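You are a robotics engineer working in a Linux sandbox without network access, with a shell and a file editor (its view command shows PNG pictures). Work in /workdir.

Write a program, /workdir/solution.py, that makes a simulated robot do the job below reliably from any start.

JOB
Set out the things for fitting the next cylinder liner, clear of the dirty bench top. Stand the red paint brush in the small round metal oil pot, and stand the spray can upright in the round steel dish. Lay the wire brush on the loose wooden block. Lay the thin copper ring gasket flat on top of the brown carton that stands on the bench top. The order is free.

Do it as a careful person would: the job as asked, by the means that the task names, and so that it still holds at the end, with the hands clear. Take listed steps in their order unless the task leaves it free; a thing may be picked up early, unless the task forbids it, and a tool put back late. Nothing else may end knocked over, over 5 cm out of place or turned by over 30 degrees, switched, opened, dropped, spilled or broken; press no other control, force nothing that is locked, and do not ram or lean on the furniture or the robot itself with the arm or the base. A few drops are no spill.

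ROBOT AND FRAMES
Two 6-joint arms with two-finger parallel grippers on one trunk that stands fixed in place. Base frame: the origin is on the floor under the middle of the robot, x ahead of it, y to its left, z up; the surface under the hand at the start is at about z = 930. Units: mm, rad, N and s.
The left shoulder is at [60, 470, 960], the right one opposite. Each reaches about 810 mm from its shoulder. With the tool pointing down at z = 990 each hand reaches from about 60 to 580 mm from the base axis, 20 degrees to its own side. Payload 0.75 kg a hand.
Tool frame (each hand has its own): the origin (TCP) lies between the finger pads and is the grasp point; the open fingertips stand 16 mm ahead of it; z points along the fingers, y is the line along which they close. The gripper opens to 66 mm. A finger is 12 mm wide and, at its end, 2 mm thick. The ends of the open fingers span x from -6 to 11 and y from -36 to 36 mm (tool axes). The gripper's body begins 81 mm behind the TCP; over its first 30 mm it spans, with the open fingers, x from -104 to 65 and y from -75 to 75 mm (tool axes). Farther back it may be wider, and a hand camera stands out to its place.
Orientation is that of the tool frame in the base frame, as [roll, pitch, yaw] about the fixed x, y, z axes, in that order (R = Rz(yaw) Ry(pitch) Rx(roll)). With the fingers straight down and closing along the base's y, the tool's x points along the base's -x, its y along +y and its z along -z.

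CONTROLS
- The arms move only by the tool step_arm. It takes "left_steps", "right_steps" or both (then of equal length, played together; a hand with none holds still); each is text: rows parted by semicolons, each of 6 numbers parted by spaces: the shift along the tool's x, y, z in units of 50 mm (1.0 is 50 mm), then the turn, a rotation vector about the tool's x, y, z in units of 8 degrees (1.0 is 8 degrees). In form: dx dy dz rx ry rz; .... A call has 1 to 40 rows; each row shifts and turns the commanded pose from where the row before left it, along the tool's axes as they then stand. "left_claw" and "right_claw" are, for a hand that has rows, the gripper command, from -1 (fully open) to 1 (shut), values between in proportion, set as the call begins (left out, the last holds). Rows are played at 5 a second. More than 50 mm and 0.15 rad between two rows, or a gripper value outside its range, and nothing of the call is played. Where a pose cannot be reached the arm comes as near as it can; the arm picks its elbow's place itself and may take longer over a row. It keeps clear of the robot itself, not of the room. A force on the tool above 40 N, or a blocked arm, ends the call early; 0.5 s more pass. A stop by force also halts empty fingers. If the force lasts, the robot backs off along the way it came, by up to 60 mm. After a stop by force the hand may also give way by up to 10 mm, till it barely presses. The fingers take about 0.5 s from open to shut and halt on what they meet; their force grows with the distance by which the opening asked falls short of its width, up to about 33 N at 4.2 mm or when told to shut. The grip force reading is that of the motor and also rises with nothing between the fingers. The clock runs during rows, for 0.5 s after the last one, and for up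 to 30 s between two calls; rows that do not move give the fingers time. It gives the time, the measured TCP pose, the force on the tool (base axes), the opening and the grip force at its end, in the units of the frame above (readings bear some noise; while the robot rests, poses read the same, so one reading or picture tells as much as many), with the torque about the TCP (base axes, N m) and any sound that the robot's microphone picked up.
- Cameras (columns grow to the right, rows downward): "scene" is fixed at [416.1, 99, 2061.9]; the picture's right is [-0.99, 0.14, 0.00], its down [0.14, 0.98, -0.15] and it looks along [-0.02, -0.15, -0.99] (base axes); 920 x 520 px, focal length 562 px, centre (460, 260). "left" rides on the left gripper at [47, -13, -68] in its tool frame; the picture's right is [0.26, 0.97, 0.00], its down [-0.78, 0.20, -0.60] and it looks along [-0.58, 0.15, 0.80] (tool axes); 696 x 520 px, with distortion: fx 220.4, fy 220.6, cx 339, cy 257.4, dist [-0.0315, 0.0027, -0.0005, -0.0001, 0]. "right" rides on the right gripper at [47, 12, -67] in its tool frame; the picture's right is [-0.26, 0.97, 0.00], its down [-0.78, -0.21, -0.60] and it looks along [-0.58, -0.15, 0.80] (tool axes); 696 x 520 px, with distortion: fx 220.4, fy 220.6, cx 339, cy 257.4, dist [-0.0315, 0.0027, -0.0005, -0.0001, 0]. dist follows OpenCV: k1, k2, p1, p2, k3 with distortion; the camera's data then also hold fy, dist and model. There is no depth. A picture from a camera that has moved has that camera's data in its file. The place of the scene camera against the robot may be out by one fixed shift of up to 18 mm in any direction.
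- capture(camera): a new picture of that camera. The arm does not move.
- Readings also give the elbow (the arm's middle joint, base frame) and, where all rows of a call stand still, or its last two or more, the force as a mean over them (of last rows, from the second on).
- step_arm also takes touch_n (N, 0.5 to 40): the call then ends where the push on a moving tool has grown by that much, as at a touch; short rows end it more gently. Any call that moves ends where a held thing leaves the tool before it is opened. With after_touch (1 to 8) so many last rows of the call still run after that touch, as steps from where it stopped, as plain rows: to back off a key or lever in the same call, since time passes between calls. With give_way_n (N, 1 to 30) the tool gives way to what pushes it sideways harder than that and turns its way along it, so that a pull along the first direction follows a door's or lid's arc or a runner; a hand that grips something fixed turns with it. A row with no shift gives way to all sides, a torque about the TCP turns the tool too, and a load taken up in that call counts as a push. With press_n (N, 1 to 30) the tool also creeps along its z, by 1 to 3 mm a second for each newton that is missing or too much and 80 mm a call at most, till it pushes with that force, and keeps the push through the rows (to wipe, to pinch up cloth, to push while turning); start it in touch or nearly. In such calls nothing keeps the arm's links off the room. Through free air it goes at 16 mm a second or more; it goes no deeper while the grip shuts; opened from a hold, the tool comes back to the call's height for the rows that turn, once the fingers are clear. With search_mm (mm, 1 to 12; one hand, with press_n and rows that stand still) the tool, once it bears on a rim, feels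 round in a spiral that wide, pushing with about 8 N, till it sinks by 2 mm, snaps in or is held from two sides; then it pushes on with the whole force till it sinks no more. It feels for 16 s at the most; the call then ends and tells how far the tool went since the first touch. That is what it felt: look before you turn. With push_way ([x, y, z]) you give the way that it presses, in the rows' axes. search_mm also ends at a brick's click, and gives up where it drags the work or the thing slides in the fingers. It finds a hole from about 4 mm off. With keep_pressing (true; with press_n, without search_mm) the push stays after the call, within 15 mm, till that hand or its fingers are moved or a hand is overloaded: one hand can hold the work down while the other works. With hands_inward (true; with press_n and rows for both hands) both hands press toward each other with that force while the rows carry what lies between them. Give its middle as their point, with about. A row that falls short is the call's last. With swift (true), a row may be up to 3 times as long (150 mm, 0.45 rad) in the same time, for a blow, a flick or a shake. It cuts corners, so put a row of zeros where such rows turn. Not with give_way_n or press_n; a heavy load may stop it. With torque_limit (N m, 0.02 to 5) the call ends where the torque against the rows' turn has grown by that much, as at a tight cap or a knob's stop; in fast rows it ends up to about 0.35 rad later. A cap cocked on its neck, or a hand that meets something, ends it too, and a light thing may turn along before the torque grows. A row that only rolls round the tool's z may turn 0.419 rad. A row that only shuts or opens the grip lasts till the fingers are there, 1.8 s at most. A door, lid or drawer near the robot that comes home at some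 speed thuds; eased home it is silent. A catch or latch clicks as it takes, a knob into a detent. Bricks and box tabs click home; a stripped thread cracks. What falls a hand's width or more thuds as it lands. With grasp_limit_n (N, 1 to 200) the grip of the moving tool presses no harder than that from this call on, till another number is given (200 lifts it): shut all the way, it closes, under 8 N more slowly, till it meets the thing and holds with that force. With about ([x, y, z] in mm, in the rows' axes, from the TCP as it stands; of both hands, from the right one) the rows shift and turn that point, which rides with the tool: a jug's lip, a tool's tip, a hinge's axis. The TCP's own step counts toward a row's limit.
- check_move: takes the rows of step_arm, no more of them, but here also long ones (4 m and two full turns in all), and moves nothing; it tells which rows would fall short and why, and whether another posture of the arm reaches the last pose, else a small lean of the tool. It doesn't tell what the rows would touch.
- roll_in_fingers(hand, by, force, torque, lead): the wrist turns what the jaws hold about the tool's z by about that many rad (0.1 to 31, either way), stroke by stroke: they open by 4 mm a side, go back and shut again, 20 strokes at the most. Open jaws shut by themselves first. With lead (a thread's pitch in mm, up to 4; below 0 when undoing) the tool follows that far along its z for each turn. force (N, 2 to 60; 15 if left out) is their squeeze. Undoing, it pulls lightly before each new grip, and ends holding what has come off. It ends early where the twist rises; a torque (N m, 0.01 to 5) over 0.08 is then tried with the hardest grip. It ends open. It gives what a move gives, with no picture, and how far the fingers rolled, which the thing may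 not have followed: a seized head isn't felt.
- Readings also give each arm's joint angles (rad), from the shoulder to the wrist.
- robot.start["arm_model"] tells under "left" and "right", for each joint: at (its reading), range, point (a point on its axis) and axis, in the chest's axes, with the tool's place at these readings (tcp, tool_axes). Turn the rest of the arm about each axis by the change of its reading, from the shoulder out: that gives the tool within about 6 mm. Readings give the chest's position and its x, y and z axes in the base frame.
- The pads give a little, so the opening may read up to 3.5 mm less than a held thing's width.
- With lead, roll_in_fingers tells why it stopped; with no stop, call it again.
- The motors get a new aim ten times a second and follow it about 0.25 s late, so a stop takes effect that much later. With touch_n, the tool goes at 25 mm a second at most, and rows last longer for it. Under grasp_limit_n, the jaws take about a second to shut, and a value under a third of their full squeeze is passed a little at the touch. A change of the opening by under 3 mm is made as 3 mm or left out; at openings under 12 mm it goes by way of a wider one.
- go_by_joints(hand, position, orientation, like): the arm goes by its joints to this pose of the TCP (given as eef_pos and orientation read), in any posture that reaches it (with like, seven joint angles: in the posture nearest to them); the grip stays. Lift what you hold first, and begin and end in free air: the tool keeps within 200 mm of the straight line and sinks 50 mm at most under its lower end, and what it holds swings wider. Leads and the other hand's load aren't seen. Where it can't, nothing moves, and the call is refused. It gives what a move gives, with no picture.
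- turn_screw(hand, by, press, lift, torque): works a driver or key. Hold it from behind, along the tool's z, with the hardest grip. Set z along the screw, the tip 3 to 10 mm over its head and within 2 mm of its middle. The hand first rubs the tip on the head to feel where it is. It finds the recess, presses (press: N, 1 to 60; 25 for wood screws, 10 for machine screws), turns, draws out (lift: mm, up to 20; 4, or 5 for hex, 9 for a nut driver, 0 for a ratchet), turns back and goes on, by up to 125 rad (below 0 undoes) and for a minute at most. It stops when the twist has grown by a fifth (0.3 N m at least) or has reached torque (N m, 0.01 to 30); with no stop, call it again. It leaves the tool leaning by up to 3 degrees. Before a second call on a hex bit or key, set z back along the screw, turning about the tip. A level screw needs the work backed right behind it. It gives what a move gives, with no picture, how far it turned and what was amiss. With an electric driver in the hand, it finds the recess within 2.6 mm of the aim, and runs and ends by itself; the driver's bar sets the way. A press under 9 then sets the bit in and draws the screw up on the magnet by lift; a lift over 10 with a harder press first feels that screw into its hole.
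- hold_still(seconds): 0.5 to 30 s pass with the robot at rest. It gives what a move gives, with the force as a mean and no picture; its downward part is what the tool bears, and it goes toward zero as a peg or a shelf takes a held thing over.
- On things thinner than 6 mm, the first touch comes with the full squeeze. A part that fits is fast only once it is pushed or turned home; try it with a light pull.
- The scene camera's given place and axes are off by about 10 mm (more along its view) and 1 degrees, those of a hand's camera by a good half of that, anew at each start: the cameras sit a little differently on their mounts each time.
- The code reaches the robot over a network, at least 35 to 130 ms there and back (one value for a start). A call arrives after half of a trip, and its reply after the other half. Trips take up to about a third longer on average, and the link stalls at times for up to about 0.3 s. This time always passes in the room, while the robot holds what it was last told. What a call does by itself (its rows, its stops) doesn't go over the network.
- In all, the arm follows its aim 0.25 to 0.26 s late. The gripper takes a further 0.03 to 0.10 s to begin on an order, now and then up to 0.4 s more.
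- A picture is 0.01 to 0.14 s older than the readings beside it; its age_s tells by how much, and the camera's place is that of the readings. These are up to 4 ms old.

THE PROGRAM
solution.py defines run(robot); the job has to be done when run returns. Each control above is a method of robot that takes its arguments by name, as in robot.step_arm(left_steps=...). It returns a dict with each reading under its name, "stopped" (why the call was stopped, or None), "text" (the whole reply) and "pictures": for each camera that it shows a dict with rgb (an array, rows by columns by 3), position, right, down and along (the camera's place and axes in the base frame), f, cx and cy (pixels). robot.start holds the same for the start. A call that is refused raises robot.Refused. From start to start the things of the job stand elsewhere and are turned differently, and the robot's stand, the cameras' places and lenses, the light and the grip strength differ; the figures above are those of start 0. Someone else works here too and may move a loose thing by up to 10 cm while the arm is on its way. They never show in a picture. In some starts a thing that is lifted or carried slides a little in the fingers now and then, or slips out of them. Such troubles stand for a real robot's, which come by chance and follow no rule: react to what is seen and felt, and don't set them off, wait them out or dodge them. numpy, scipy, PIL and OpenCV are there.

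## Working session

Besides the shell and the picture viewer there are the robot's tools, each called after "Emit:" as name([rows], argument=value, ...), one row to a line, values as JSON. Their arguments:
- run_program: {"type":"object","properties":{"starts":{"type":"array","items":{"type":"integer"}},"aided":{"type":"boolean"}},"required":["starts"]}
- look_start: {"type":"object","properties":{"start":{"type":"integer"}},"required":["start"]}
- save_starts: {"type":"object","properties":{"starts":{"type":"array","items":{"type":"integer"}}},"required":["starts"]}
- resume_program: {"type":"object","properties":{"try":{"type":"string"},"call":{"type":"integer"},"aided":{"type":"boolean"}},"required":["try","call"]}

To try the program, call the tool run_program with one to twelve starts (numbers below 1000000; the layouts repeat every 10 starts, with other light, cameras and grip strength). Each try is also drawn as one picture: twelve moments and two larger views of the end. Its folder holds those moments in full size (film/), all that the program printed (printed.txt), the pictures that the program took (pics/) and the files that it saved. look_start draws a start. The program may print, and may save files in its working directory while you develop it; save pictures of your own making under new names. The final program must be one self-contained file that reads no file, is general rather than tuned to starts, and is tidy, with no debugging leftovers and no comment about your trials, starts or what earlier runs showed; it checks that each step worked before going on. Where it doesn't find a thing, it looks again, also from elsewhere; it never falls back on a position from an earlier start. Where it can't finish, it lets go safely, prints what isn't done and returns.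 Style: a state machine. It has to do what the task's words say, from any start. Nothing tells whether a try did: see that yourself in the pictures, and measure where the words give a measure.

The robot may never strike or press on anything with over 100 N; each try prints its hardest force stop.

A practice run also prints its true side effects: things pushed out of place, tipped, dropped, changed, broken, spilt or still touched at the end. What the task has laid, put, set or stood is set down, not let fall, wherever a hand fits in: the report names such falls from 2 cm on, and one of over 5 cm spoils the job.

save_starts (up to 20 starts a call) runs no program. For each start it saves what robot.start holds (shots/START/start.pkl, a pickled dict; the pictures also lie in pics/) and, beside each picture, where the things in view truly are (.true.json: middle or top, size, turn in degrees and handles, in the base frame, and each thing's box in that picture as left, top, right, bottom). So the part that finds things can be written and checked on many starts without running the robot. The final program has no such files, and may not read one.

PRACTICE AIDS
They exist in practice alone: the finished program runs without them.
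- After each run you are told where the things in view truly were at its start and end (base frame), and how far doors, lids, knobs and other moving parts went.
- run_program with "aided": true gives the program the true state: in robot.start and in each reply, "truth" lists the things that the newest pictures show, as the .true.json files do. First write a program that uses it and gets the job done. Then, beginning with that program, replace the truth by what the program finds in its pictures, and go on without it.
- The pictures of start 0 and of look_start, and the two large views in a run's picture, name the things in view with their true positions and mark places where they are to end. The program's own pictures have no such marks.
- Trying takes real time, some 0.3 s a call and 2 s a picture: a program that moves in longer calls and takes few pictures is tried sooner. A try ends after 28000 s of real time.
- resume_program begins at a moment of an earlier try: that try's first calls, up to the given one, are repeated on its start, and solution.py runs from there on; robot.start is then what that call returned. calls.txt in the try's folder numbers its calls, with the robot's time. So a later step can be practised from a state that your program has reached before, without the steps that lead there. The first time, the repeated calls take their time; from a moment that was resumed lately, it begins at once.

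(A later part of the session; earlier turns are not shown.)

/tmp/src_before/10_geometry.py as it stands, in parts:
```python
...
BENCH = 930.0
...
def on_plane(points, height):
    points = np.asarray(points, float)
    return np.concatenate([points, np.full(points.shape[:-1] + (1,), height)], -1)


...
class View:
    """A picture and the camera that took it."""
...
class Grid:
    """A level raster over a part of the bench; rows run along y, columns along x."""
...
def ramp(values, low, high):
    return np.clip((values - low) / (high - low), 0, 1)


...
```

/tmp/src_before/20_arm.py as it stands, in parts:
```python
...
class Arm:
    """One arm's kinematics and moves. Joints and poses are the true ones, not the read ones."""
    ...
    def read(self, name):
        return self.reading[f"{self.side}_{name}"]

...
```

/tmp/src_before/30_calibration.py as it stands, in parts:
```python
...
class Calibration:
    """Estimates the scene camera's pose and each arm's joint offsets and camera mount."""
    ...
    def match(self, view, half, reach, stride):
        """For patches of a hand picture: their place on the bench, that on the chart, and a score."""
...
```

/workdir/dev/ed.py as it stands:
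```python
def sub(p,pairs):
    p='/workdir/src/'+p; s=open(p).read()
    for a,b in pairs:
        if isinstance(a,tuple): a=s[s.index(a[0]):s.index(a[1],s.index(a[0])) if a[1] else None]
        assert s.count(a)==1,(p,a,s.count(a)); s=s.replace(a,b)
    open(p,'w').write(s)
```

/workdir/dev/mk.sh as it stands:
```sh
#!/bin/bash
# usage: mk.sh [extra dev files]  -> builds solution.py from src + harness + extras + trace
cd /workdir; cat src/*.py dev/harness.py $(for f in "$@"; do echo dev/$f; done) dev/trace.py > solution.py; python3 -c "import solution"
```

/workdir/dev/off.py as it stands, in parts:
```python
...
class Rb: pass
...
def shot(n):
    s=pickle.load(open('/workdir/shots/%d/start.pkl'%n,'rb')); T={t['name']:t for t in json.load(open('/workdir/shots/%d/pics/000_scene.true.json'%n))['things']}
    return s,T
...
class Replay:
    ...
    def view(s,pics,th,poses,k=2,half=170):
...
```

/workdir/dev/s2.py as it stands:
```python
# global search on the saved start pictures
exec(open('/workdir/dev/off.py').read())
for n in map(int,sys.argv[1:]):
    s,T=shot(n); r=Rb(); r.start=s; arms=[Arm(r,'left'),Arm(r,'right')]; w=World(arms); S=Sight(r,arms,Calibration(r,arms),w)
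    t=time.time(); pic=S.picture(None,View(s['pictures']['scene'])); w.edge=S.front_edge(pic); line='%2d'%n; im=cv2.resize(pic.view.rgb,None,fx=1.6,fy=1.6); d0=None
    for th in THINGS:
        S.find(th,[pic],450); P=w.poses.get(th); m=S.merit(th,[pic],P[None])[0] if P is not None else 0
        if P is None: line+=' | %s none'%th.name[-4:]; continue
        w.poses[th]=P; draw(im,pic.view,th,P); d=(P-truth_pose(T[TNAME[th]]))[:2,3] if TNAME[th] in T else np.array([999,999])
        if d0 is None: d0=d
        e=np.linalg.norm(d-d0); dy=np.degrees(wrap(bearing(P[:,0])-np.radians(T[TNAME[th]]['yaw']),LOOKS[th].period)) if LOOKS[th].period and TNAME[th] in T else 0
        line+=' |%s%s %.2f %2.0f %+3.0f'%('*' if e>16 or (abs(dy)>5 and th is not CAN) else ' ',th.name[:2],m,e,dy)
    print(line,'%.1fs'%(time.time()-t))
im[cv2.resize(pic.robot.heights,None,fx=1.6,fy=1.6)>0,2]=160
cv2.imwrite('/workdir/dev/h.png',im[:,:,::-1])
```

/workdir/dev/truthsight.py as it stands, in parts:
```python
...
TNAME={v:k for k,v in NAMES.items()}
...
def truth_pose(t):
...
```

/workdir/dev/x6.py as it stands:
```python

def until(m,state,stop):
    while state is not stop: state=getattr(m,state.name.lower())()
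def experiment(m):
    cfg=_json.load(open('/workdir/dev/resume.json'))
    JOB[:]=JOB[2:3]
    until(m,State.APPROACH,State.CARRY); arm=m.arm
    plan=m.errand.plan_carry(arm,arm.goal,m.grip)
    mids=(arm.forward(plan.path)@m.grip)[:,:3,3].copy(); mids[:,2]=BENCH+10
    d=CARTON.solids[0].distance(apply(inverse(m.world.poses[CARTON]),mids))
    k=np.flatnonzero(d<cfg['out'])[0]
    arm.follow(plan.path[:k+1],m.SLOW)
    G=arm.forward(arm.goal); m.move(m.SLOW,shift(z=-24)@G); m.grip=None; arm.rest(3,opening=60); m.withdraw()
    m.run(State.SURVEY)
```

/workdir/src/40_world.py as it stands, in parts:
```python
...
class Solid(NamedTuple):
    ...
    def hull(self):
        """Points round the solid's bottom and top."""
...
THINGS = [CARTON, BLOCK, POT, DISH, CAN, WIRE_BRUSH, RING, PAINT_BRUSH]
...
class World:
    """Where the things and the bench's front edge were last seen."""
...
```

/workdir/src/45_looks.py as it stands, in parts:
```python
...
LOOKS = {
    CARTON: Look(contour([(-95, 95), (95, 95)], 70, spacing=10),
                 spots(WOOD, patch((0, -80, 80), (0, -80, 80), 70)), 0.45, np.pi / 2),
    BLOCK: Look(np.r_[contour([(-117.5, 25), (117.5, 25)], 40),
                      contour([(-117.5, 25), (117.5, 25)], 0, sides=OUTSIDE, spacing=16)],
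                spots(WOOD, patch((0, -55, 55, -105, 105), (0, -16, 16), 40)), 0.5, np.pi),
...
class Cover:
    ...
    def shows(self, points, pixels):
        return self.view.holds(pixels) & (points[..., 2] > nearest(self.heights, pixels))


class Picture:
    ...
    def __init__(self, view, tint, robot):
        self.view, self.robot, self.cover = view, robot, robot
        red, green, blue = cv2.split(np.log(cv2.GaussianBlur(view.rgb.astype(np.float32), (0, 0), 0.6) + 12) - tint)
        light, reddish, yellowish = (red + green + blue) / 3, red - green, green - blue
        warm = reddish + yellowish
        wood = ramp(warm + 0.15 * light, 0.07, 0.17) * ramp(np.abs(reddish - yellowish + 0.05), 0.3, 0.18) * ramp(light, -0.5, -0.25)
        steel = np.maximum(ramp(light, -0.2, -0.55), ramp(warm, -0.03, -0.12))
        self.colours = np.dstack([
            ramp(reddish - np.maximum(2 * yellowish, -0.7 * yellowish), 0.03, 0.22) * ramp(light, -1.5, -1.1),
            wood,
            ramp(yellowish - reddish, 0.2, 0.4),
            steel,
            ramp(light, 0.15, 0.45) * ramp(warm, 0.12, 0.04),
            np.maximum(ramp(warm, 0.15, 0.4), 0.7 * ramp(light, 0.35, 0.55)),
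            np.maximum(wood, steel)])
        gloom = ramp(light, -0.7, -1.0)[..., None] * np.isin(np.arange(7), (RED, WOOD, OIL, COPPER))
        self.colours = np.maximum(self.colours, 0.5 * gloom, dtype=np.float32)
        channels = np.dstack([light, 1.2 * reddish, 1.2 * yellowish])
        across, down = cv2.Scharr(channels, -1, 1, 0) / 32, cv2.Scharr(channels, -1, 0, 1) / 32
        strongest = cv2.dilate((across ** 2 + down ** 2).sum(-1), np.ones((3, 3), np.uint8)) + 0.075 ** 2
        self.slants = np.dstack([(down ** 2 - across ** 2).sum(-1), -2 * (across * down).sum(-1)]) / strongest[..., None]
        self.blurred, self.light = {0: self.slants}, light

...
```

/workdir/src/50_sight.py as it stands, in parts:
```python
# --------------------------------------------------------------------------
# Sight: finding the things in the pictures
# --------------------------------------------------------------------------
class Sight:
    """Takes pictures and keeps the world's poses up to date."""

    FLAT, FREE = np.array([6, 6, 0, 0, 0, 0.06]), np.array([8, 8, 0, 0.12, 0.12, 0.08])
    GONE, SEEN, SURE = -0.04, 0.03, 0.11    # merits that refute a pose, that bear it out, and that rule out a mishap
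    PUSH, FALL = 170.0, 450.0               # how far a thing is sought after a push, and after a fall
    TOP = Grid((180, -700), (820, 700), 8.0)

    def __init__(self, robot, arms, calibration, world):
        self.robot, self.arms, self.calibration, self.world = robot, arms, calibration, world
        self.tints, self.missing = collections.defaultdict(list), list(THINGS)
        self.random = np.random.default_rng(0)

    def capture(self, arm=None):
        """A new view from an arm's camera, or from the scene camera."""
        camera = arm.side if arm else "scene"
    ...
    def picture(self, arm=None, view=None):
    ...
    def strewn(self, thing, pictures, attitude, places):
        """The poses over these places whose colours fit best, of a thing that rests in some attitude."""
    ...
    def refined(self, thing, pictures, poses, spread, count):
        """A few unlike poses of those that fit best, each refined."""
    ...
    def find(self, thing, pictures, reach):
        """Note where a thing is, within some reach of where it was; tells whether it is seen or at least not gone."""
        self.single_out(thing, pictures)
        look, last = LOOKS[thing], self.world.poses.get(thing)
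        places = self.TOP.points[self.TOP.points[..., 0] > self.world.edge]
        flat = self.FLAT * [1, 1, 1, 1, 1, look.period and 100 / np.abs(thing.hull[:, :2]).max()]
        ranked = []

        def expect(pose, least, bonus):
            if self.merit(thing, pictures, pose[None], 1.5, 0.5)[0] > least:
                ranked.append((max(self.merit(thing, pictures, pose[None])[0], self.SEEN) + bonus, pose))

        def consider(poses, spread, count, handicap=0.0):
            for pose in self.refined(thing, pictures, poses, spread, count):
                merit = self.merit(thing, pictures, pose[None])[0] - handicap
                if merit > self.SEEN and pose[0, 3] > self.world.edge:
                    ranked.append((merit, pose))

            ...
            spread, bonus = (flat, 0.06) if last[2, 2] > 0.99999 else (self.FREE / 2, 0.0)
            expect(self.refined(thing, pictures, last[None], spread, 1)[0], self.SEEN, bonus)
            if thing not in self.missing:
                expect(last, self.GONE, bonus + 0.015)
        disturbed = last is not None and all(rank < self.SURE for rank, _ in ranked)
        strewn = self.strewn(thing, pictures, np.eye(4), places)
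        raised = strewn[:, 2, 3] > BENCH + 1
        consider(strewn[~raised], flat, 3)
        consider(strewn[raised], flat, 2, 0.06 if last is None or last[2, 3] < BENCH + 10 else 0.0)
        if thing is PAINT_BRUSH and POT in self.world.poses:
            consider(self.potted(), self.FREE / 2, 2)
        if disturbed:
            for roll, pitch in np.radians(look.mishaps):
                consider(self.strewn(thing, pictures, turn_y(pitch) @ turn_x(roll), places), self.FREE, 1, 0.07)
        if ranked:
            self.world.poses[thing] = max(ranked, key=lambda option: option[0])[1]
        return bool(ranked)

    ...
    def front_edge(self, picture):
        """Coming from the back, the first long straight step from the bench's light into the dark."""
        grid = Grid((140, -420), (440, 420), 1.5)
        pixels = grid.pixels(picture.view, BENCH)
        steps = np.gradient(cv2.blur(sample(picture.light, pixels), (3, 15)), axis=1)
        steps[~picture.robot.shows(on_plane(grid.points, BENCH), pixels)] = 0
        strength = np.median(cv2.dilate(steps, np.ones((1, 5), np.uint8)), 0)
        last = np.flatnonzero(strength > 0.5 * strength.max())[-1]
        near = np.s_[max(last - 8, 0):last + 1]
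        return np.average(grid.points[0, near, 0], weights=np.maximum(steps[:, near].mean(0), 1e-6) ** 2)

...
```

View /workdir/dev/h.png

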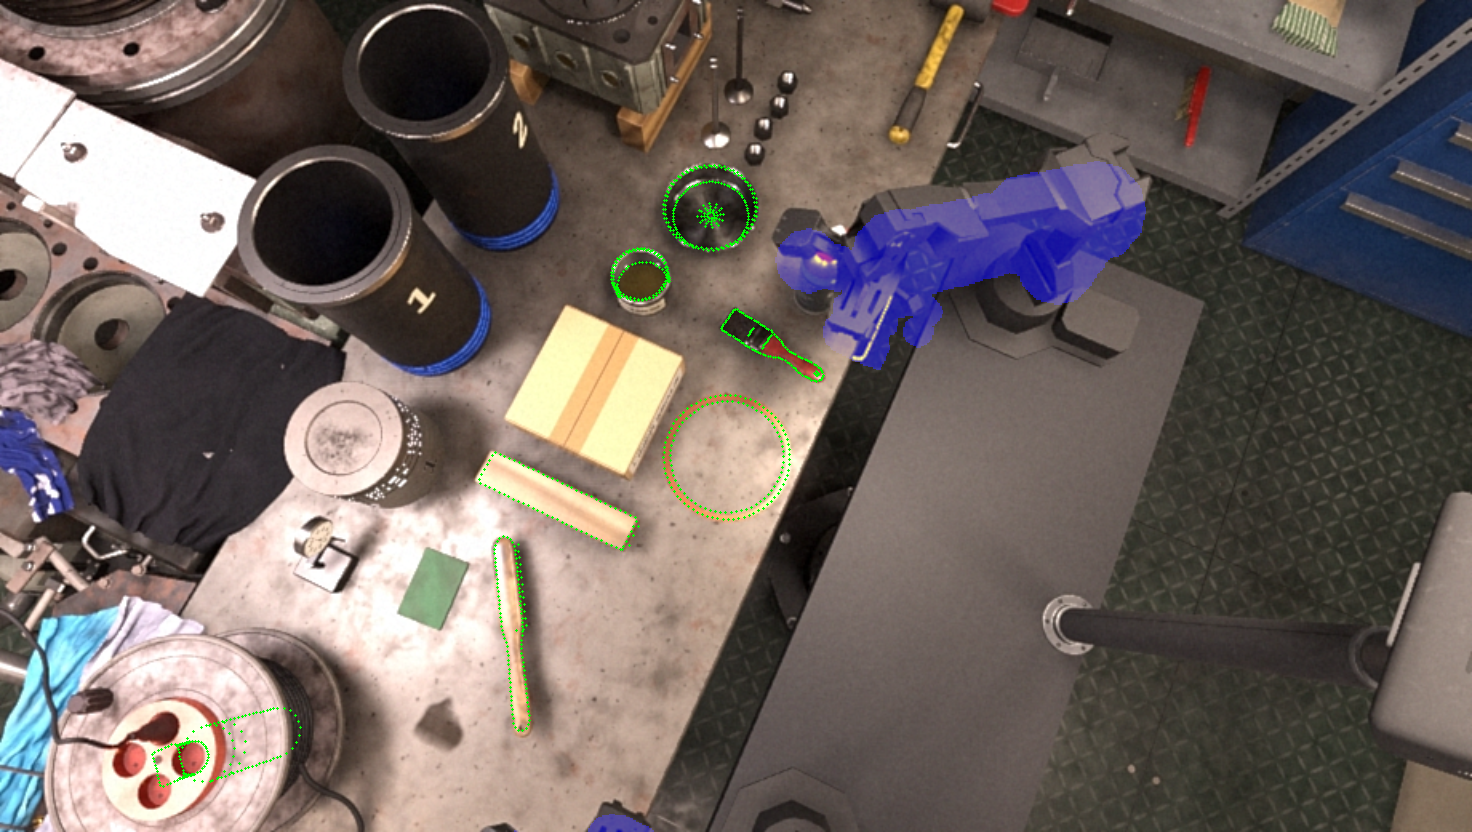

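```bash
cd /workdir && python3 - <<'E'
exec(open('/workdir/dev/ed.py').read())
sub('45_looks.py',[("""        wood = ramp(warm + 0.15 * light, 0.07, 0.17) * ramp(np.abs(reddish - yellowish + 0.05), 0.3, 0.18) * ramp(light, -0.5, -0.25)
""","""        wood = (ramp(warm + 0.15 * light, 0.07, 0.17) * ramp(np.abs(reddish - yellowish + 0.05), 0.3, 0.18)
                * ramp(light, -0.5, -0.25))
        washed_out = ramp(smooth, np.array([240, 190, 248]), np.array([250, 210, 236])).min(-1)
        wood = np.maximum(wood, 0.85 * washed_out)
"""),
("""        red, green, blue = cv2.split(np.log(cv2.GaussianBlur(view.rgb.astype(np.float32), (0, 0), 0.6) + 12) - tint)
""","""        smooth = cv2.GaussianBlur(view.rgb.astype(np.float32), (0, 0), 0.6)
        red, green, blue = cv2.split(np.log(smooth + 12) - tint)
""")])
sub('50_sight.py',[("""        def consider(poses, spread, count, handicap=0.0):
            for pose in self.refined(thing, pictures, poses, spread, count):
                merit = self.merit(thing, pictures, pose[None])[0] - handicap
""","""        def consider(poses, spread, count, trust=1.0, handicap=0.0):
            for pose in self.refined(thing, pictures, poses, spread, count):
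                merit = trust * self.merit(thing, pictures, pose[None])[0] - handicap
"""),
("flat, 2, 0.06 if last","flat, 2, handicap=0.06 if last"),
("self.FREE, 1, 0.07)","self.FREE, 1, 0.65, 0.04)")])
E
cat > dev/s9.py <<'E'
# best true and best false candidates of the global search on the saved start pictures
exec(open('/workdir/dev/off.py').read())
for n in map(int,sys.argv[1:]):
    s,T=shot(n); r=Rb(); r.start=s; arms=[Arm(r,'left'),Arm(r,'right')]; w=World(arms); S=Sight(r,arms,Calibration(r,arms),w)
    pic=S.picture(None,View(s['pictures']['scene'])); w.edge=S.front_edge(pic); line='%3d'%n
    for th in THINGS:
        if TNAME[th] not in T: continue
        C=[]; o=Sight.refined
        def b(*a): r=o(S,*a); C.extend(r); return r
        S.refined=b; S.find(th,[pic],450); t=truth_pose(T[TNAME[th]])
        places=S.TOP.points[S.TOP.points[...,0]>w.edge]; places=places[np.linalg.norm(places-t[:2,3],axis=1)>150]
        st=S.strewn(th,[pic],np.eye(4),places); b(th,[pic],st[st[:,2,3]<BENCH+1],S.FLAT*[1,1,1,1,1,LOOKS[th].period and 100/np.abs(th.hull[:,:2]).max()],3)
        ms=[(S.merit(th,[pic],P[None])[0]-0.06*(P[2,3]>BENCH+1),np.linalg.norm((P-t)[:2,3]),P) for P in C]
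        good=max([m for m,e,P in ms if e<45],default=-1); bad=max([(m,tuple(P[:2,3].astype(int).tolist())) for m,e,P in ms if e>90],default=(-1,0))
        line+=' |%s%s %.2f %5.2f'%('*' if bad[0]>good-0.08 else ' ',th.name[:2],good,bad[0])+(str(bad[1]) if bad[0]>0.04 else '')
    print(line,flush=True)
E
(python3 dev/s9.py 25 $(seq 100 118) $(seq 0 9) > /tmp/a.txt 2>&1 & python3 dev/s9.py $(seq 119 138) $(seq 10 19) > /tmp/b.txt 2>&1; wait); cat /tmp/a.txt /tmp/b.txt
```

```text
 25 | ca 0.17 -0.15 | wo 0.24  0.00 | oi 0.17  0.00 | st 0.14  0.03 | sp 0.18  0.01 | wi 0.29 -0.11 | co 0.28  0.00 | pa 0.27  0.02
100 | ca 0.43  0.18(689, 21) | wo 0.27 -0.01 | oi 0.19  0.00 | st 0.15  0.02 | sp 0.12 -0.11 | wi 0.23 -0.09 | co 0.50  0.05(811, 664) | pa 0.21 -0.03
101 | ca 0.15 -0.20 | wo 0.19  0.01 | oi 0.20 -0.00 | st 0.17  0.03 | sp 0.07 -0.02 | wi 0.26 -0.04 | co 0.49  0.01 | pa 0.39 -0.04
102 | ca 0.42 -0.07 | wo 0.08  0.00 | oi 0.18  0.00 | st 0.20 -0.00 | sp 0.12  0.00 | wi 0.22  0.06(648, -403) | co 0.54 -0.01 | pa 0.42  0.14(752, -754)
103 | ca 0.17 -0.08 |*wo 0.06  0.00 | oi 0.14  0.01 | st 0.14  0.03 | sp 0.15 -0.01 | wi 0.17  0.06(658, -391) | co 0.42  0.02 | pa 0.44  0.07(308, -184)
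104 | ca 0.39 -0.13 | wo 0.29 -0.04 | oi 0.23  0.02 | st 0.14  0.04 | sp 0.16 -0.04 | wi 0.21 -0.05 | co 0.54 -0.00 | pa 0.17 -0.02
105 | ca 0.30 -0.20 | wo 0.32  0.00 | oi 0.21 -0.01 | st 0.14  0.04 | sp 0.11 -1.00 | wi 0.20 -0.08 | co 0.43  0.03 | pa 0.26 -0.08
106 | ca 0.20 -0.08 | wo 0.26 -0.01 | oi 0.20 -0.01 | st 0.17  0.00 | sp 0.10  0.01 | wi 0.27  0.03 | co 0.40  0.00 | pa 0.30  0.05(318, -216)
107 | ca 0.26 -0.31 | wo 0.31 -0.04 | oi 0.14 -0.02 | st 0.16  0.03 | sp 0.13  0.01 | wi 0.22 -0.11 | co 0.38 -0.04 | pa 0.40  0.12(878, 701)
108 | ca 0.37 -0.14 | wo 0.29  0.00 | oi 0.18 -0.01 | st 0.20  0.03 | sp 0.18 -0.09 | wi 0.29  0.04 | co 0.31  0.00 | pa 0.39  0.03
109 | ca 0.39 -0.19 | wo 0.31 -0.01 | oi 0.19 -0.01 | st 0.17  0.02 | sp 0.14  0.06(318, -671) | wi 0.33 -0.11 | co 0.32 -0.00 |*pa 0.12  0.06(667, -658)
110 | ca 0.46 -0.24 | wo 0.26 -0.00 | oi 0.19  0.04 | st 0.13  0.01 | sp 0.12 -0.04 | wi 0.24 -0.07 | co 0.55  0.00 | pa 0.09 -0.05
111 | ca 0.34 -0.31 | wo 0.25  0.00 | oi 0.21  0.00 | st 0.12  0.03 | sp 0.18 -0.08 | wi 0.28 -0.06 | co 0.30  0.00 | pa 0.39  0.09(518, -162)
112 | ca 0.31 -0.13 | wo 0.34 -0.05 | oi 0.21  0.01 |*st 0.09  0.02 | sp 0.16 -0.06 | wi 0.22  0.00 | co 0.44  0.01 | pa 0.40 -0.04
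113 | ca 0.23 -0.24 | wo 0.34  0.00 | oi 0.19  0.00 | st 0.12  0.04 | sp 0.10 -0.01 | wi 0.23 -0.05 | co 0.37 -0.02 | pa 0.13 -0.02
114 | ca 0.39  0.08(442, 141) | wo 0.23  0.01 | oi 0.18  0.00 |*st 0.10  0.03 |*sp -1.00  0.02 | wi 0.18  0.08(662, -390) |*co -1.00 -0.01 |*pa -1.00  0.12(658, -761)
115 | ca 0.29 -0.22 | wo 0.22 -0.00 | oi 0.16 -0.01 | st 0.15  0.01 | sp 0.15 -0.14 | wi 0.28 -0.05 | co 0.31  0.00 | pa 0.32  0.02
116 | ca 0.49 -0.29 | wo 0.34  0.00 | oi 0.13  0.00 | st 0.10  0.02 | sp 0.16  0.03 | wi 0.28 -0.03 | co 0.36 -0.08 | pa 0.27  0.02
117 | ca 0.37 -0.25 | wo 0.24 -0.01 | oi 0.11  0.00 | st 0.16  0.02 | sp 0.30  0.06(768, -701) | wi 0.26  0.03 | co 0.41  0.00 | pa 0.34  0.02
118 | ca 0.48 -0.16 | wo 0.34 -0.01 | oi 0.20 -0.00 | st 0.17  0.01 | sp 0.14 -0.10 | wi 0.30 -0.03 | co 0.39 -0.02 | pa 0.41  0.05(388, -178)
  0 | ca 0.42 -0.10 | wo 0.26  0.00 | oi 0.17  0.02 | st 0.14  0.02 | sp 0.17 -0.01 | wi 0.22  0.05(724, -578) | co 0.45 -0.01 | pa 0.14  0.04
  1 | ca 0.29 -0.23 | wo 0.17 -0.02 | oi 0.20  0.00 | st 0.12  0.02 | sp 0.14  0.00 | wi 0.22  0.07(763, -467) | co 0.52 -0.07 | pa 0.38  0.02
  2 | ca 0.47 -0.13 | wo 0.26 -0.00 | oi 0.19  0.00 | st 0.12  0.03 |*sp 0.04 -0.02 | wi 0.26 -0.08 | co 0.42  0.04 | pa 0.23  0.02
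  3 | ca 0.47 -0.24 | wo 0.31  0.00 | oi 0.22  0.01 | st 0.17  0.03 | sp 0.16  0.08(265, -689) | wi 0.27 -0.07 | co 0.50  0.00 | pa 0.37  0.09(713, -688)
  4 | ca 0.19 -0.08 | wo 0.17  0.02 | oi 0.20 -0.02 | st 0.13  0.04 | sp 0.08 -0.04 | wi 0.18 -0.06 | co 0.53  0.03 | pa 0.36 -0.04
  5 | ca 0.46 -0.20 | wo 0.34  0.00 | oi 0.19 -0.02 | st 0.20  0.04 |*sp 0.09  0.01 | wi 0.21 -0.04 | co 0.52  0.03 | pa 0.35 -0.06
  6 | ca 0.48 -0.19 | wo 0.31  0.00 | oi 0.15  0.00 | st 0.10  0.02 | sp 0.17 -0.02 | wi 0.28  0.02 | co 0.50 -0.03 | pa 0.20  0.00
  7 | ca 0.24 -0.10 | wo 0.25 -0.00 | oi 0.14  0.00 | st 0.14  0.02 | sp 0.26  0.02 | wi 0.24 -0.04 | co 0.14  0.00 | pa 0.29  0.02
  8 | ca 0.38 -0.20 | wo 0.23 -0.00 | oi 0.19  0.04(677, 363) | st 0.20  0.03 | sp 0.13 -0.02 | wi 0.22  0.02 | co 0.66 -0.00 | pa 0.36 -0.02
  9 | ca 0.22 -0.11 | wo 0.31 -0.12 | oi 0.17 -0.01 | st 0.09  0.01 | sp 0.12 -0.02 | wi 0.21  0.06(620, 182) | co 0.29 -0.00 | pa 0.14 -0.05
119 | ca 0.42 -0.13 | wo 0.32 -0.04 | oi 0.22  0.06(632, 491) | st 0.17  0.06(793, 160) | sp 0.16  0.02 | wi 0.31 -0.07 | co 0.38  0.05(721, -710) |*pa -1.00  0.07(805, -638)
120 | ca 0.40 -0.23 | wo 0.38  0.00 | oi 0.21 -0.01 | st 0.15  0.03 | sp 0.14 -0.12 | wi 0.22 -0.08 | co 0.56  0.06(808, 670) | pa 0.35  0.00
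121 | ca 0.24 -0.35 | wo 0.26 -0.03 | oi 0.19 -0.01 | st 0.13  0.01 | sp 0.25 -0.01 | wi 0.28 -0.11 | co 0.23  0.00 | pa 0.20 -0.06
122 | ca 0.29 -0.23 | wo 0.33 -0.00 | oi 0.21  0.01 |*st 0.15  0.07(811, 124) | sp 0.18  0.02 | wi 0.27 -0.01 | co 0.20  0.01 | pa 0.39  0.14(738, -702)
123 | ca 0.40 -0.17 | wo 0.32  0.00 | oi 0.19  0.01 |*st -1.00  0.02 | sp 0.16 -0.07 | wi 0.23  0.06(476, 289) | co 0.35 -0.03 | pa 0.39  0.10(866, -721)
124 | ca 0.34 -0.26 | wo 0.29 -0.01 | oi 0.20 -0.01 |*st 0.12  0.07(816, 121) | sp 0.13  0.02 | wi 0.24 -0.00 | co 0.36 -0.00 | pa 0.30  0.08(718, -686)
125 | ca 0.27 -0.25 | wo 0.33  0.00 | oi 0.17  0.02 | st 0.15  0.03 | sp 0.15  0.02 | wi 0.33  0.07(609, 220) | co 0.32  0.01 | pa 0.26  0.07(290, -200)
126 | ca 0.45 -0.29 | wo 0.26 -0.00 | oi 0.17 -0.02 | st 0.13  0.03 | sp 0.16  0.04(701, -646) | wi 0.18  0.05(769, -482) | co 0.64 -0.07 | pa 0.29  0.02
127 | ca 0.37 -0.22 | wo 0.27 -0.04 | oi 0.12 -0.01 | st 0.20  0.03 | sp 0.11  0.02 | wi 0.24 -0.10 | co 0.56 -0.00 | pa 0.38  0.04(872, 723)
128 | ca 0.21 -0.10 | wo 0.36  0.00 | oi 0.17 -0.02 | st 0.15  0.02 | sp 0.13 -0.02 | wi 0.30  0.04(577, 269) | co 0.43 -0.00 | pa 0.31  0.08(785, 731)
129 | ca 0.38 -0.23 | wo 0.31 -0.01 | oi 0.20  0.00 | st 0.14  0.03 | sp 0.20  0.03 | wi 0.30 -0.11 | co 0.31  0.05(810, 379) | pa 0.19  0.06(672, -665)
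130 | ca 0.26 -0.22 | wo 0.35 -0.00 | oi 0.19 -0.00 | st 0.14  0.02 | sp 0.10  0.01 | wi 0.25 -0.05 | co 0.43  0.01 |*pa -1.00  0.02
131 | ca 0.41 -0.18 | wo 0.25 -0.01 | oi 0.18  0.00 | st 0.17  0.01 | sp 0.14 -0.04 | wi 0.20  0.06(780, -485) | co 0.58  0.00 | pa 0.36  0.03
132 | ca 0.50 -0.18 | wo 0.29  0.00 | oi 0.20  0.03 | st 0.19  0.05(808, 134) | sp 0.15 -0.01 | wi 0.25 -0.09 | co 0.46  0.01 | pa 0.43  0.14(743, -696)
133 | ca 0.33 -0.14 | wo 0.27  0.00 | oi 0.21  0.00 | st 0.20 -0.05 | sp 0.12 -0.05 | wi 0.23  0.05(425, 335) | co 0.36  0.00 | pa 0.33 -0.04
134 | ca 0.38  0.15(636, 156) | wo 0.18 -0.02 | oi 0.22 -0.00 | st 0.17  0.06(805, -70) |*sp -1.00 -0.30 | wi 0.21 -0.05 |*co -1.00  0.00 |*pa -1.00 -0.02
135 | ca 0.17 -0.10 | wo 0.25  0.00 | oi 0.10 -0.01 | st 0.15  0.03 |*sp -0.01  0.10(812, 600) | wi 0.18  0.05(750, -572) | co 0.37 -0.01 | pa 0.34  0.02
136 | ca 0.38 -0.19 | wo 0.29 -0.00 | oi 0.22 -0.02 | st 0.16  0.01 | sp 0.14 -0.01 | wi 0.29 -0.05 | co 0.48 -0.04 | pa 0.33  0.01
137 | ca 0.44 -0.25 | wo 0.29 -0.04 | oi 0.16  0.01 | st 0.17  0.02 | sp 0.24  0.01 | wi 0.27 -0.06 | co 0.32  0.00 | pa 0.35  0.02
138 | ca 0.35 -0.22 | wo 0.28  0.00 | oi 0.16 -0.01 | st 0.17  0.03 | sp 0.18 -0.00 | wi 0.24  0.03 | co 0.44 -0.01 | pa 0.29  0.04
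 10 | ca 0.45  0.15(683, 0) | wo 0.36 -0.01 | oi 0.20  0.00 | st 0.12  0.01 | sp 0.16 -0.05 | wi 0.26 -0.07 | co 0.56  0.01 | pa 0.27 -0.03
 11 | ca 0.44 -0.29 | wo 0.23  0.03 | oi 0.18  0.01 | st 0.13  0.01 | sp 0.13 -0.01 | wi 0.26 -0.04 | co 0.36  0.00 | pa 0.41  0.08(527, -135)
 12 | ca 0.39 -0.18 | wo 0.35  0.00 | oi 0.20  0.00 | st 0.14  0.01 | sp 0.27 -0.02 | wi 0.29 -0.08 | co 0.22 -0.01 | pa 0.40  0.09(672, -683)
 13 | ca 0.17 -0.12 | wo 0.33  0.00 | oi 0.24 -0.00 | st 0.16 -0.03 | sp 0.12 -0.02 | wi 0.24 -0.00 | co 0.33  0.00 | pa 0.20 -0.06
 14 | ca 0.40 -0.12 | wo 0.25 -0.08 | oi 0.22 -0.01 | st 0.14  0.02 | sp 0.13 -0.04 | wi 0.22 -0.05 | co 0.58 -0.00 | pa 0.19  0.02
 15 | ca 0.19 -0.20 | wo 0.21 -0.01 | oi 0.20 -0.01 | st 0.17  0.03 | sp 0.20  0.01 | wi 0.29 -0.11 | co 0.53  0.03 |*pa 0.19  0.12(860, 645)
 16 | ca 0.45 -0.33 | wo 0.31  0.00 | oi 0.16  0.00 |*st 0.08  0.02 | sp 0.17 -0.00 | wi 0.26  0.04 | co 0.46 -0.02 | pa 0.23  0.02
 17 | ca 0.33  0.04 | wo 0.28 -0.07 | oi 0.16 -0.01 | st 0.18  0.01 | sp 0.27  0.03 | wi 0.30  0.19(628, 333) | co 0.36  0.00 | pa 0.38  0.05(354, -178)
 18 | ca 0.44 -0.21 | wo 0.35 -0.00 | oi 0.21 -0.01 | st 0.18  0.02 | sp 0.16 -0.09 | wi 0.31 -0.04 | co 0.36  0.00 | pa 0.38  0.01
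 19 | ca 0.21 -0.12 | wo 0.34 -0.04 | oi 0.20  0.03 |*st 0.10  0.04 | sp 0.14 -0.02 | wi 0.23 -0.04 | co 0.30 -0.02 | pa 0.21  0.01
```

```bash
cd /workdir && python3 - <<'E'
import glob,re,collections
M=collections.defaultdict(list)
for d in sorted(glob.glob('runs/01[5678]*')):
    for l in open(d+'/notes.txt'):
        m=re.match(r'\s+find m (\S+) moved -1 (.+?) \[',l)
        if m: M[m[2]].append(float(m[1]))
for k,v in M.items(): print(k,len(v),sorted(v)[:8])
E
cat > dev/s10.py <<'E'
exec(open('/workdir/dev/off.py').read())
import os
out=[]
for n in sorted(map(int,os.listdir('/workdir/shots'))):
    s,T=shot(n); r=Rb(); r.start=s; arms=[Arm(r,'left'),Arm(r,'right')]; w=World(arms); S=Sight(r,arms,Calibration(r,arms),w)
    pic=S.picture(None,View(s['pictures']['scene'])); out.append('%d:%.0f'%(n,S.front_edge(pic)-(T['liner seals box']['centre'][0]-326)))
print(' '.join(out))
E
python3 dev/s10.py; python3 dev/s2.py 123 134
```

```text
carton 28 [0.09, 0.1, 0.15, 0.21, 0.23, 0.24, 0.24, 0.25]
wooden block 28 [0.04, 0.2, 0.23, 0.24, 0.25, 0.27, 0.27, 0.27]
oil pot 28 [0.07, 0.13, 0.13, 0.15, 0.16, 0.17, 0.17, 0.18]
steel dish 28 [0.08, 0.08, 0.1, 0.1, 0.11, 0.13, 0.13, 0.13]
spray can 28 [0.07, 0.1, 0.11, 0.12, 0.13, 0.13, 0.13, 0.14]
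wire brush 28 [0.18, 0.19, 0.19, 0.19, 0.2, 0.21, 0.21, 0.23]
copper ring 28 [0.11, 0.11, 0.12, 0.16, 0.22, 0.3, 0.31, 0.32]
paint brush 28 [0.08, 0.11, 0.18, 0.19, 0.21, 0.24, 0.25, 0.26]
0:3 1:4 2:-0 3:-6 4:11 5:24 6:2 7:-3 8:15 9:-11 10:6 11:38 12:-2 13:-8 14:9 15:12 16:10 17:15 18:12 19:-4 25:13 100:16 101:11 102:-14 103:3 104:-4 105:5 106:-7 107:-3 108:22 109:-1 110:5 111:27 112:4 113:5 114:223 115:11 116:15 117:-1 118:-6 119:-6 120:10 121:-16 122:2 123:24 124:9 125:-8 126:9 127:6 128:20 129:-0 130:-14 131:25 132:12 133:-10 134:210 135:29 136:27 137:-18 138:3
123 | ca 0.40  0  -0 | wo 0.32  1  +0 | oi 0.19  1  +0 | st 0.18  6  +0 | sp 0.16  5 -41 | wi 0.23  4  -0 | co 0.35  0  +0 | pa 0.39  5  +0 3.1s
134 | ca 0.38  0  -1 | wo 0.17  3  -1 | oi 0.22  3  +0 | st 0.17  6  +0 |  can none | wi 0.21  5  -0 | ring none | rush none 2.9s
```

View /workdir/dev/h.png

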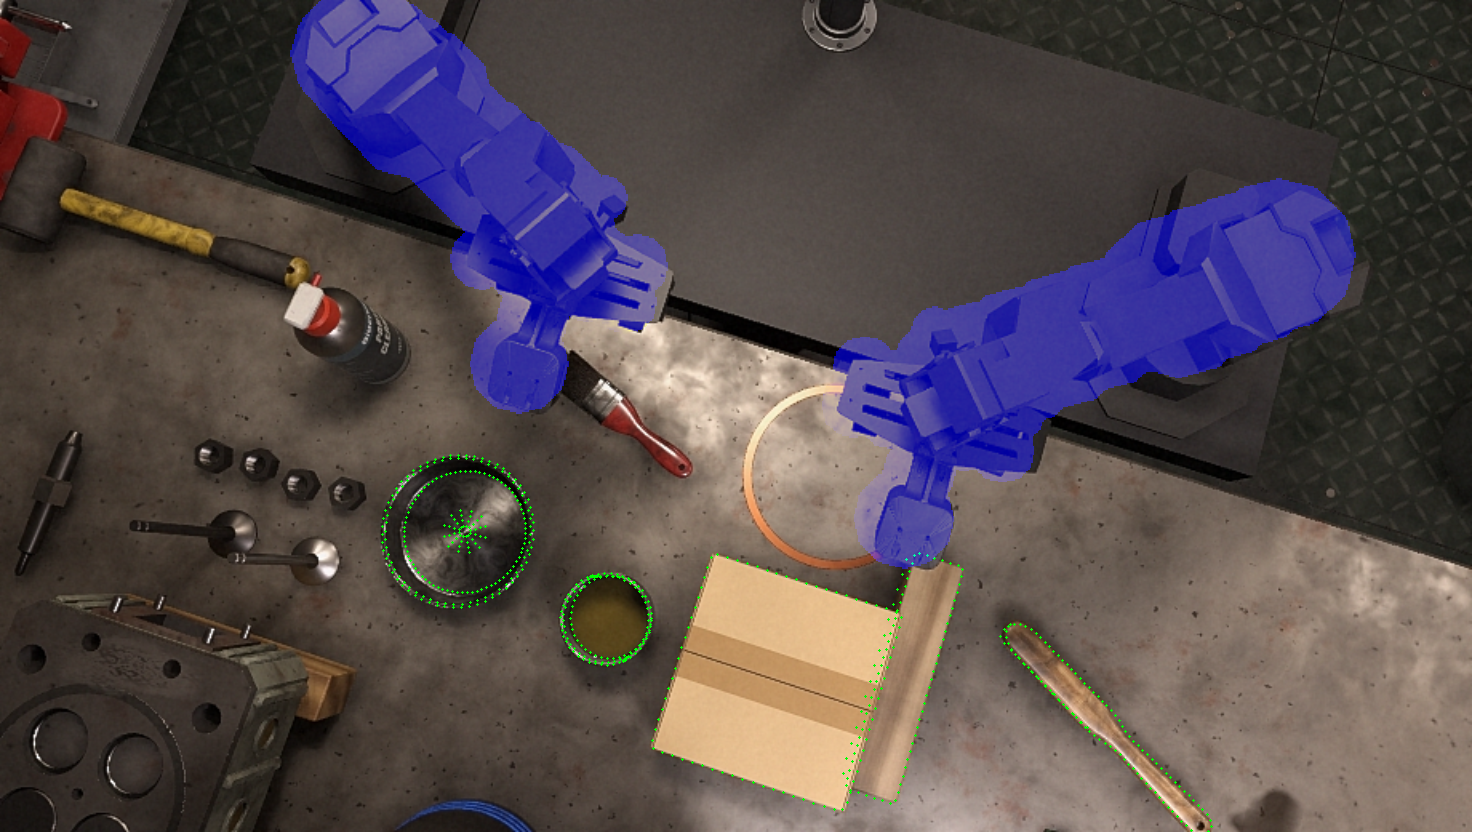

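```bash
cd /workdir && python3 - <<'E'
exec(open('/workdir/dev/ed.py').read())
sub('50_sight.py',[("""        steps[~picture.robot.shows(on_plane(grid.points, BENCH), pixels)] = 0
        strength = np.median(cv2.dilate(steps, np.ones((1, 5), np.uint8)), 0)
""","""        hidden = ~picture.robot.shows(on_plane(grid.points, BENCH), pixels)
        steps[hidden] = 0
        strength = np.ma.median(np.ma.array(cv2.dilate(steps, np.ones((1, 5), np.uint8)), mask=hidden), 0).filled(0)
"""),
("""    TOP = Grid((180, -700), (820, 700), 8.0)
""","""    RANGE = 850.0                           # from the robot's middle; what lies farther is not for this job
    TOP = Grid((180, -700), (820, 700), 8.0)
"""),
("""        places = self.TOP.points[self.TOP.points[..., 0] > self.world.edge]
""","""        places = self.TOP.points.reshape(-1, 2)
        places = places[(places[:, 0] > self.world.edge) & (np.linalg.norm(places, axis=1) < self.RANGE)]
""")])
E
python3 dev/s10.py; (python3 dev/b8.py push 018 > /tmp/b8a.txt 2>&1 &  python3 dev/b8.py push 016 > /tmp/b8b.txt 2>&1; wait); cut -c1-170 /tmp/b8a.txt /tmp/b8b.txt
```

```text
0:3 1:5 2:-1 3:-6 4:11 5:24 6:3 7:-3 8:15 9:-10 10:6 11:38 12:-2 13:-8 14:9 15:12 16:10 17:15 18:12 19:-4 25:13 100:16 101:11 102:-14 103:3 104:-3 105:5 106:-7 107:-3 108:22 109:-1 110:5 111:27 112:4 113:5 114:-1 115:11 116:15 117:-1 118:-6 119:-5 120:10 121:-16 122:2 123:24 124:9 125:-7 126:9 127:6 128:20 129:-0 130:-14 131:25 132:12 133:-10 134:11 135:29 136:27 137:-18 138:3
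8/31 78 approach 2  True m0.15 e15 wire brush [549, 420, 950] yaw 107 tilt 0 ERR [13, -17, 0] true yaw 108.0 tilt 0
8/31 78 approach 2 push True m0.16 e16 wire brush [549, 420, 950] yaw 107 tilt 0 ERR [13, -17, 0] true yaw 108.0 tilt 0
8/31 92 grasp 2 push True m0.32 e12 wire brush [524, 437, 950] yaw 106 tilt 0 ERR [6, -17, 0] true yaw 108.0 tilt 0
8/34 183 survey 1 push False m-0.42 e49 oil pot [576, -6, 960] yaw 12 tilt 0 ERR [43, 12, 0] true yaw -38.0 tilt 0
8/34 183 survey 1  True m0.17 e34 paint brush [513, 19, 1019] yaw -76 tilt 106 ERR [8, 18, 27] true yaw -35.0 tilt 141
8/41 221 survey 1  True m0.21 e8 paint brush [577, -131, 1023] yaw -34 tilt 93 ERR [-7, -13, 1] true yaw -14.0 tilt 95
8/44 45 survey 1  True m0.14 e10 spray can [354, -329, 1030] yaw 174 tilt 0 ERR [1, 13, 0] true yaw -146.0 tilt 0
8/44 45 survey 1 push True m0.16 e10 spray can [354, -329, 1030] yaw -8 tilt 0 ERR [1, 13, 0] true yaw -146.0 tilt 0
8/44 81 approach 2 push True m0.11 e30 wire brush [494, 500, 950] yaw -115 tilt 0 ERR [6, 32, 0] true yaw -119.0 tilt 0
8/46 200 survey 1 push True m-0.05 e12 oil pot [599, -108, 960] yaw -6 tilt 0 ERR [18, 3, 0] true yaw 107.0 tilt 0
Counter({0: 202, 1: 160})
6/21 211 survey 1 push True m-0.09 e31 oil pot [642, -118, 960] yaw 7 tilt 0 ERR [24, 7, 0] true yaw 108.0 tilt 0
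6/21 211 survey 1  True m0.24 e4 paint brush [578, -121, 993] yaw -15 tilt 125 ERR [-7, -4, 1] true yaw -15.0 tilt 141
6/22 195 survey 1  True m0.21 e8 paint brush [605, -33, 1023] yaw -138 tilt 78 ERR [-1, -17, 1] true yaw -163.0 tilt 85
6/25 165 approach 2  True m-0.18 e50 paint brush [383, -191, 936] yaw -9 tilt 0 ERR [18, 44, 0] true yaw -8.0 tilt 1
6/25 165 approach 2 push False m-0.83 e85 paint brush [346, -154, 936] yaw -12 tilt 0 ERR [-19, 81, 0] true yaw -8.0 tilt 1
Counter({0: 207, 1: 162})
```

```bash
cd /workdir && cat dev/resume.json && dev/mk.sh x6.py
```

```text
{"run":"018_start41","call":145,"out":12}
```

Emit:
resume_program(try="018_start41", call=145, aided=true)

```text
start 41: the program ran to its end; ended at 404 s after 42 calls; force stops 0; side effects: none; picture: runs/030_start41/film.png
truly, at the start (base frame, mm): paint brush middle [429.0, -106.0, 937.0], turned 161.0 degrees; oil pot middle [619.0, -125.0, 960.0], turned 107.0 degrees; spray can middle [371.0, -293.0, 1029.0], turned -1.0 degrees; steel parts dish middle [617.0, -276.0, 951.0], turned -6.0 degrees; wire brush middle [593.0, 390.0, 950.0], turned 110.0 degrees; wooden block middle [600.0, 170.0, 950.0], turned 0.0 degrees; copper gasket middle [430.0, 50.0, 931.0], turned -90.0 degrees; liner seals box middle [640.0, 50.0, 965.0], turned -90.0 degrees; spray button middle [372.0, -294.0, 1138.0], slid to -0.0 (shut 0.0, open 4.0)
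truly, at the end (base frame, mm): paint brush middle [429.0, -106.0, 937.0], turned 161.0 degrees; oil pot middle [619.0, -125.0, 960.0], turned 107.0 degrees; spray can middle [617.0, -277.0, 1043.0], turned 23.0 degrees; steel parts dish middle [617.0, -276.0, 951.0], turned -6.0 degrees; wire brush middle [613.0, 178.0, 990.0], turned 179.0 degrees; wooden block middle [600.0, 170.0, 950.0], turned 0.0 degrees; copper gasket middle [534.0, 61.0, 993.0], turned -92.0 degrees; liner seals box middle [640.0, 50.0, 965.0], turned -90.0 degrees; vice screw bar middle [230.0, -940.0, 976.0], turned to 0.0 degrees (shut 0.0, open 200.0); vice jaw middle [304.0, -940.0, 1000.0], slid to 0.0 (shut 0.0, open 80.0); rubber mallet middle [400.0, -700.0, 959.0], turned -90.0 degrees
truly, parts that move: spray button slides from 0 (shut) to 4 (open) mm: -0 at the start, -0 to -0 on the way, -0 at the end; vice screw bar turns from 0 (shut) to 200 (open) degrees: 0 at the start, 0 to 0 on the way, 0 at the end; vice jaw slides from 0 (shut) to 80 (open) mm: 0 at the start, 0 to 0 on the way, 0 at the end; spanner drawer slides from 0 (shut) to 340 (open) mm: 0 at the start, 0 to 0 on the way, 0 at the end
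Not done: the copper ring is not in its place at the carton.
```

```bash
cd /workdir && cat runs/028_start41/printed.txt; grep -v 'wooden' runs/028_start41/notes.txt | sed -n '14,60p' | cut -c1-190
```

```text
cat: runs/028_start41/printed.txt: No such file or directory
grep: runs/028_start41/notes.txt: No such file or directory
```

```bash
cd /workdir && grep -v 'wooden' runs/030_start41/notes.txt | sed -n '14,70p' | cut -c1-190
```

```text
   160 l 9 t 331.9 [ 388.1   59.9 1015.9] err [-1.6 -0.8  0.2] [-0.   0.3  0.2] F [6.9, -15.4, -5.5] w 59.6 0.0  
== survey 160 LayRing left
   162 l 47 t 342.6 [ 158.1  685.7 1234.4] err [ 0.1 -3.4 -0.6] [-0.2  0.2  0.5] F [2.0, 1.2, -0.6] w 59.6 0.1  
    find m 0.14 moved 3 wire brush [613, 173, 990] yaw 178 tilt 0  ERR [0, -5, 0] true yaw 179.0 tilt 0 z [970.0, 1010.0]
    find m 0.36 moved 173 copper ring [531, 54, 972] yaw -178 tilt 25  ERR [-3, -7, -21] true yaw -92.0 tilt 27 z [948.0, 1038.0]
== choose 163 NoneType left
    plan cost 16.5 cpu 0.2
== approach 163 FlattenRing left
   164 l 28 t 355.4 [ 451.3   74.2 1013.1] err [2.9 0.8 1.2] [ 0.1  0.3 -0.1] F [-17.4, 13.1, -5.0] w 29.6 0.2  
    find m 0.30 moved 22 copper ring [534, 52, 982] yaw -175 tilt 32  ERR [0, -9, -11] true yaw -92.0 tilt 27 z [948.0, 1038.0]
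   167 l 4 t 357.8 [ 452.3   74.1 1013.4] err [3.9 0.7 1.5] [-0.   0.1  0. ] F [-8.1, 5.6, -1.6] w 29.6 0.0  
    find m 0.29 moved 0 copper ring [534, 52, 982] yaw -175 tilt 32  ERR [0, -9, -11] true yaw -92.0 tilt 27 z [948.0, 1038.0]
== survey 169 FlattenRing left
   170 l 28 t 365.1 [ 155.9  687.6 1234.9] err [-2.1 -1.5 -0.1] [ 0.1 -0.1  0.5] F [6.2, 7.7, 13.8] w 29.6 0.1  
    find m 0.36 moved 18 copper ring [531, 54, 973] yaw -178 tilt 25  ERR [-3, -7, -20] true yaw -92.0 tilt 27 z [948.0, 1038.0]
== choose 171 NoneType left
    plan cost 18.6 cpu 0.2
== approach 171 FlattenRing left
   172 l 28 t 374.8 [ 448.7   74.5 1011.6] err [ 0.3  1.4 -0.3] [0.4 0.2 0.1] F [-16.5, 13.8, -4.7] w 29.6 0.1  
    find m 0.30 moved 20 copper ring [534, 52, 983] yaw -175 tilt 32  ERR [0, -9, -10] true yaw -92.0 tilt 27 z [948.0, 1038.0]
   175 l 4 t 377.1 [ 449.1   73.7 1011.9] err [0.7 0.6 0. ] [ 0.2  0.1 -0. ] F [-8.2, 6.9, -0.7] w 29.6 0.0  
    find m 0.30 moved 5 copper ring [535, 52, 985] yaw -175 tilt 34  ERR [1, -9, -8] true yaw -92.0 tilt 27 z [948.0, 1038.0]
== survey 177 FlattenRing left
   178 l 28 t 384.3 [ 157.6  688.  1234.6] err [-0.4 -1.  -0.4] [ 0.1 -0.   0.4] F [4.3, 5.8, 13.6] w 29.6 0.1  
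    find m 0.10 moved 0 steel dish [609, -281, 951] yaw 0 tilt 0  ERR [-8, -5, 0] true yaw -6.0 tilt 0 z [930.0, 972.0]
    find m 0.35 moved 20 copper ring [530, 54, 974] yaw -177 tilt 26  ERR [-4, -7, -19] true yaw -92.0 tilt 27 z [948.0, 1038.0]
== choose 179 NoneType left
    plan cost 20.3 cpu 0.2
== approach 179 FlattenRing left
   180 l 28 t 394.1 [ 451.3   70.4 1010. ] err [ 3.2 -1.9 -1.9] [ 0.2  0.1 -0. ] F [-17.0, 14.3, -5.9] w 29.6 0.1  
    find m 0.32 moved 19 copper ring [535, 52, 983] yaw -172 tilt 32  ERR [1, -9, -10] true yaw -92.0 tilt 27 z [948.0, 1038.0]
   183 l 4 t 396.4 [ 452.    69.9 1010.2] err [ 3.9 -2.4 -1.7] [-0.  0.  0.] F [-2.9, 3.4, 1.9] w 29.6 0.1  
    find m 0.32 moved 0 copper ring [535, 52, 983] yaw -172 tilt 32  ERR [1, -9, -10] true yaw -92.0 tilt 27 z [948.0, 1038.0]
== survey 185 FlattenRing left
   186 l 28 t 403.6 [ 158.8  688.2 1233.3] err [ 0.8 -0.9 -1.7] [-0.1  0.1  0. ] F [3.2, 3.2, 2.4] w 29.6 0.1  
    find m 0.10 moved 0 steel dish [609, -281, 951] yaw 0 tilt 0  ERR [-8, -5, 0] true yaw -6.0 tilt 0 z [930.0, 972.0]
    find m 0.36 moved 19 copper ring [531, 53, 973] yaw -172 tilt 26  ERR [-3, -8, -20] true yaw -92.0 tilt 27 z [948.0, 1038.0]
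== choose 187 NoneType left
    plan cost inf cpu 0.0
== finish 187 FlattenRing left
cpu 24.383281041
```

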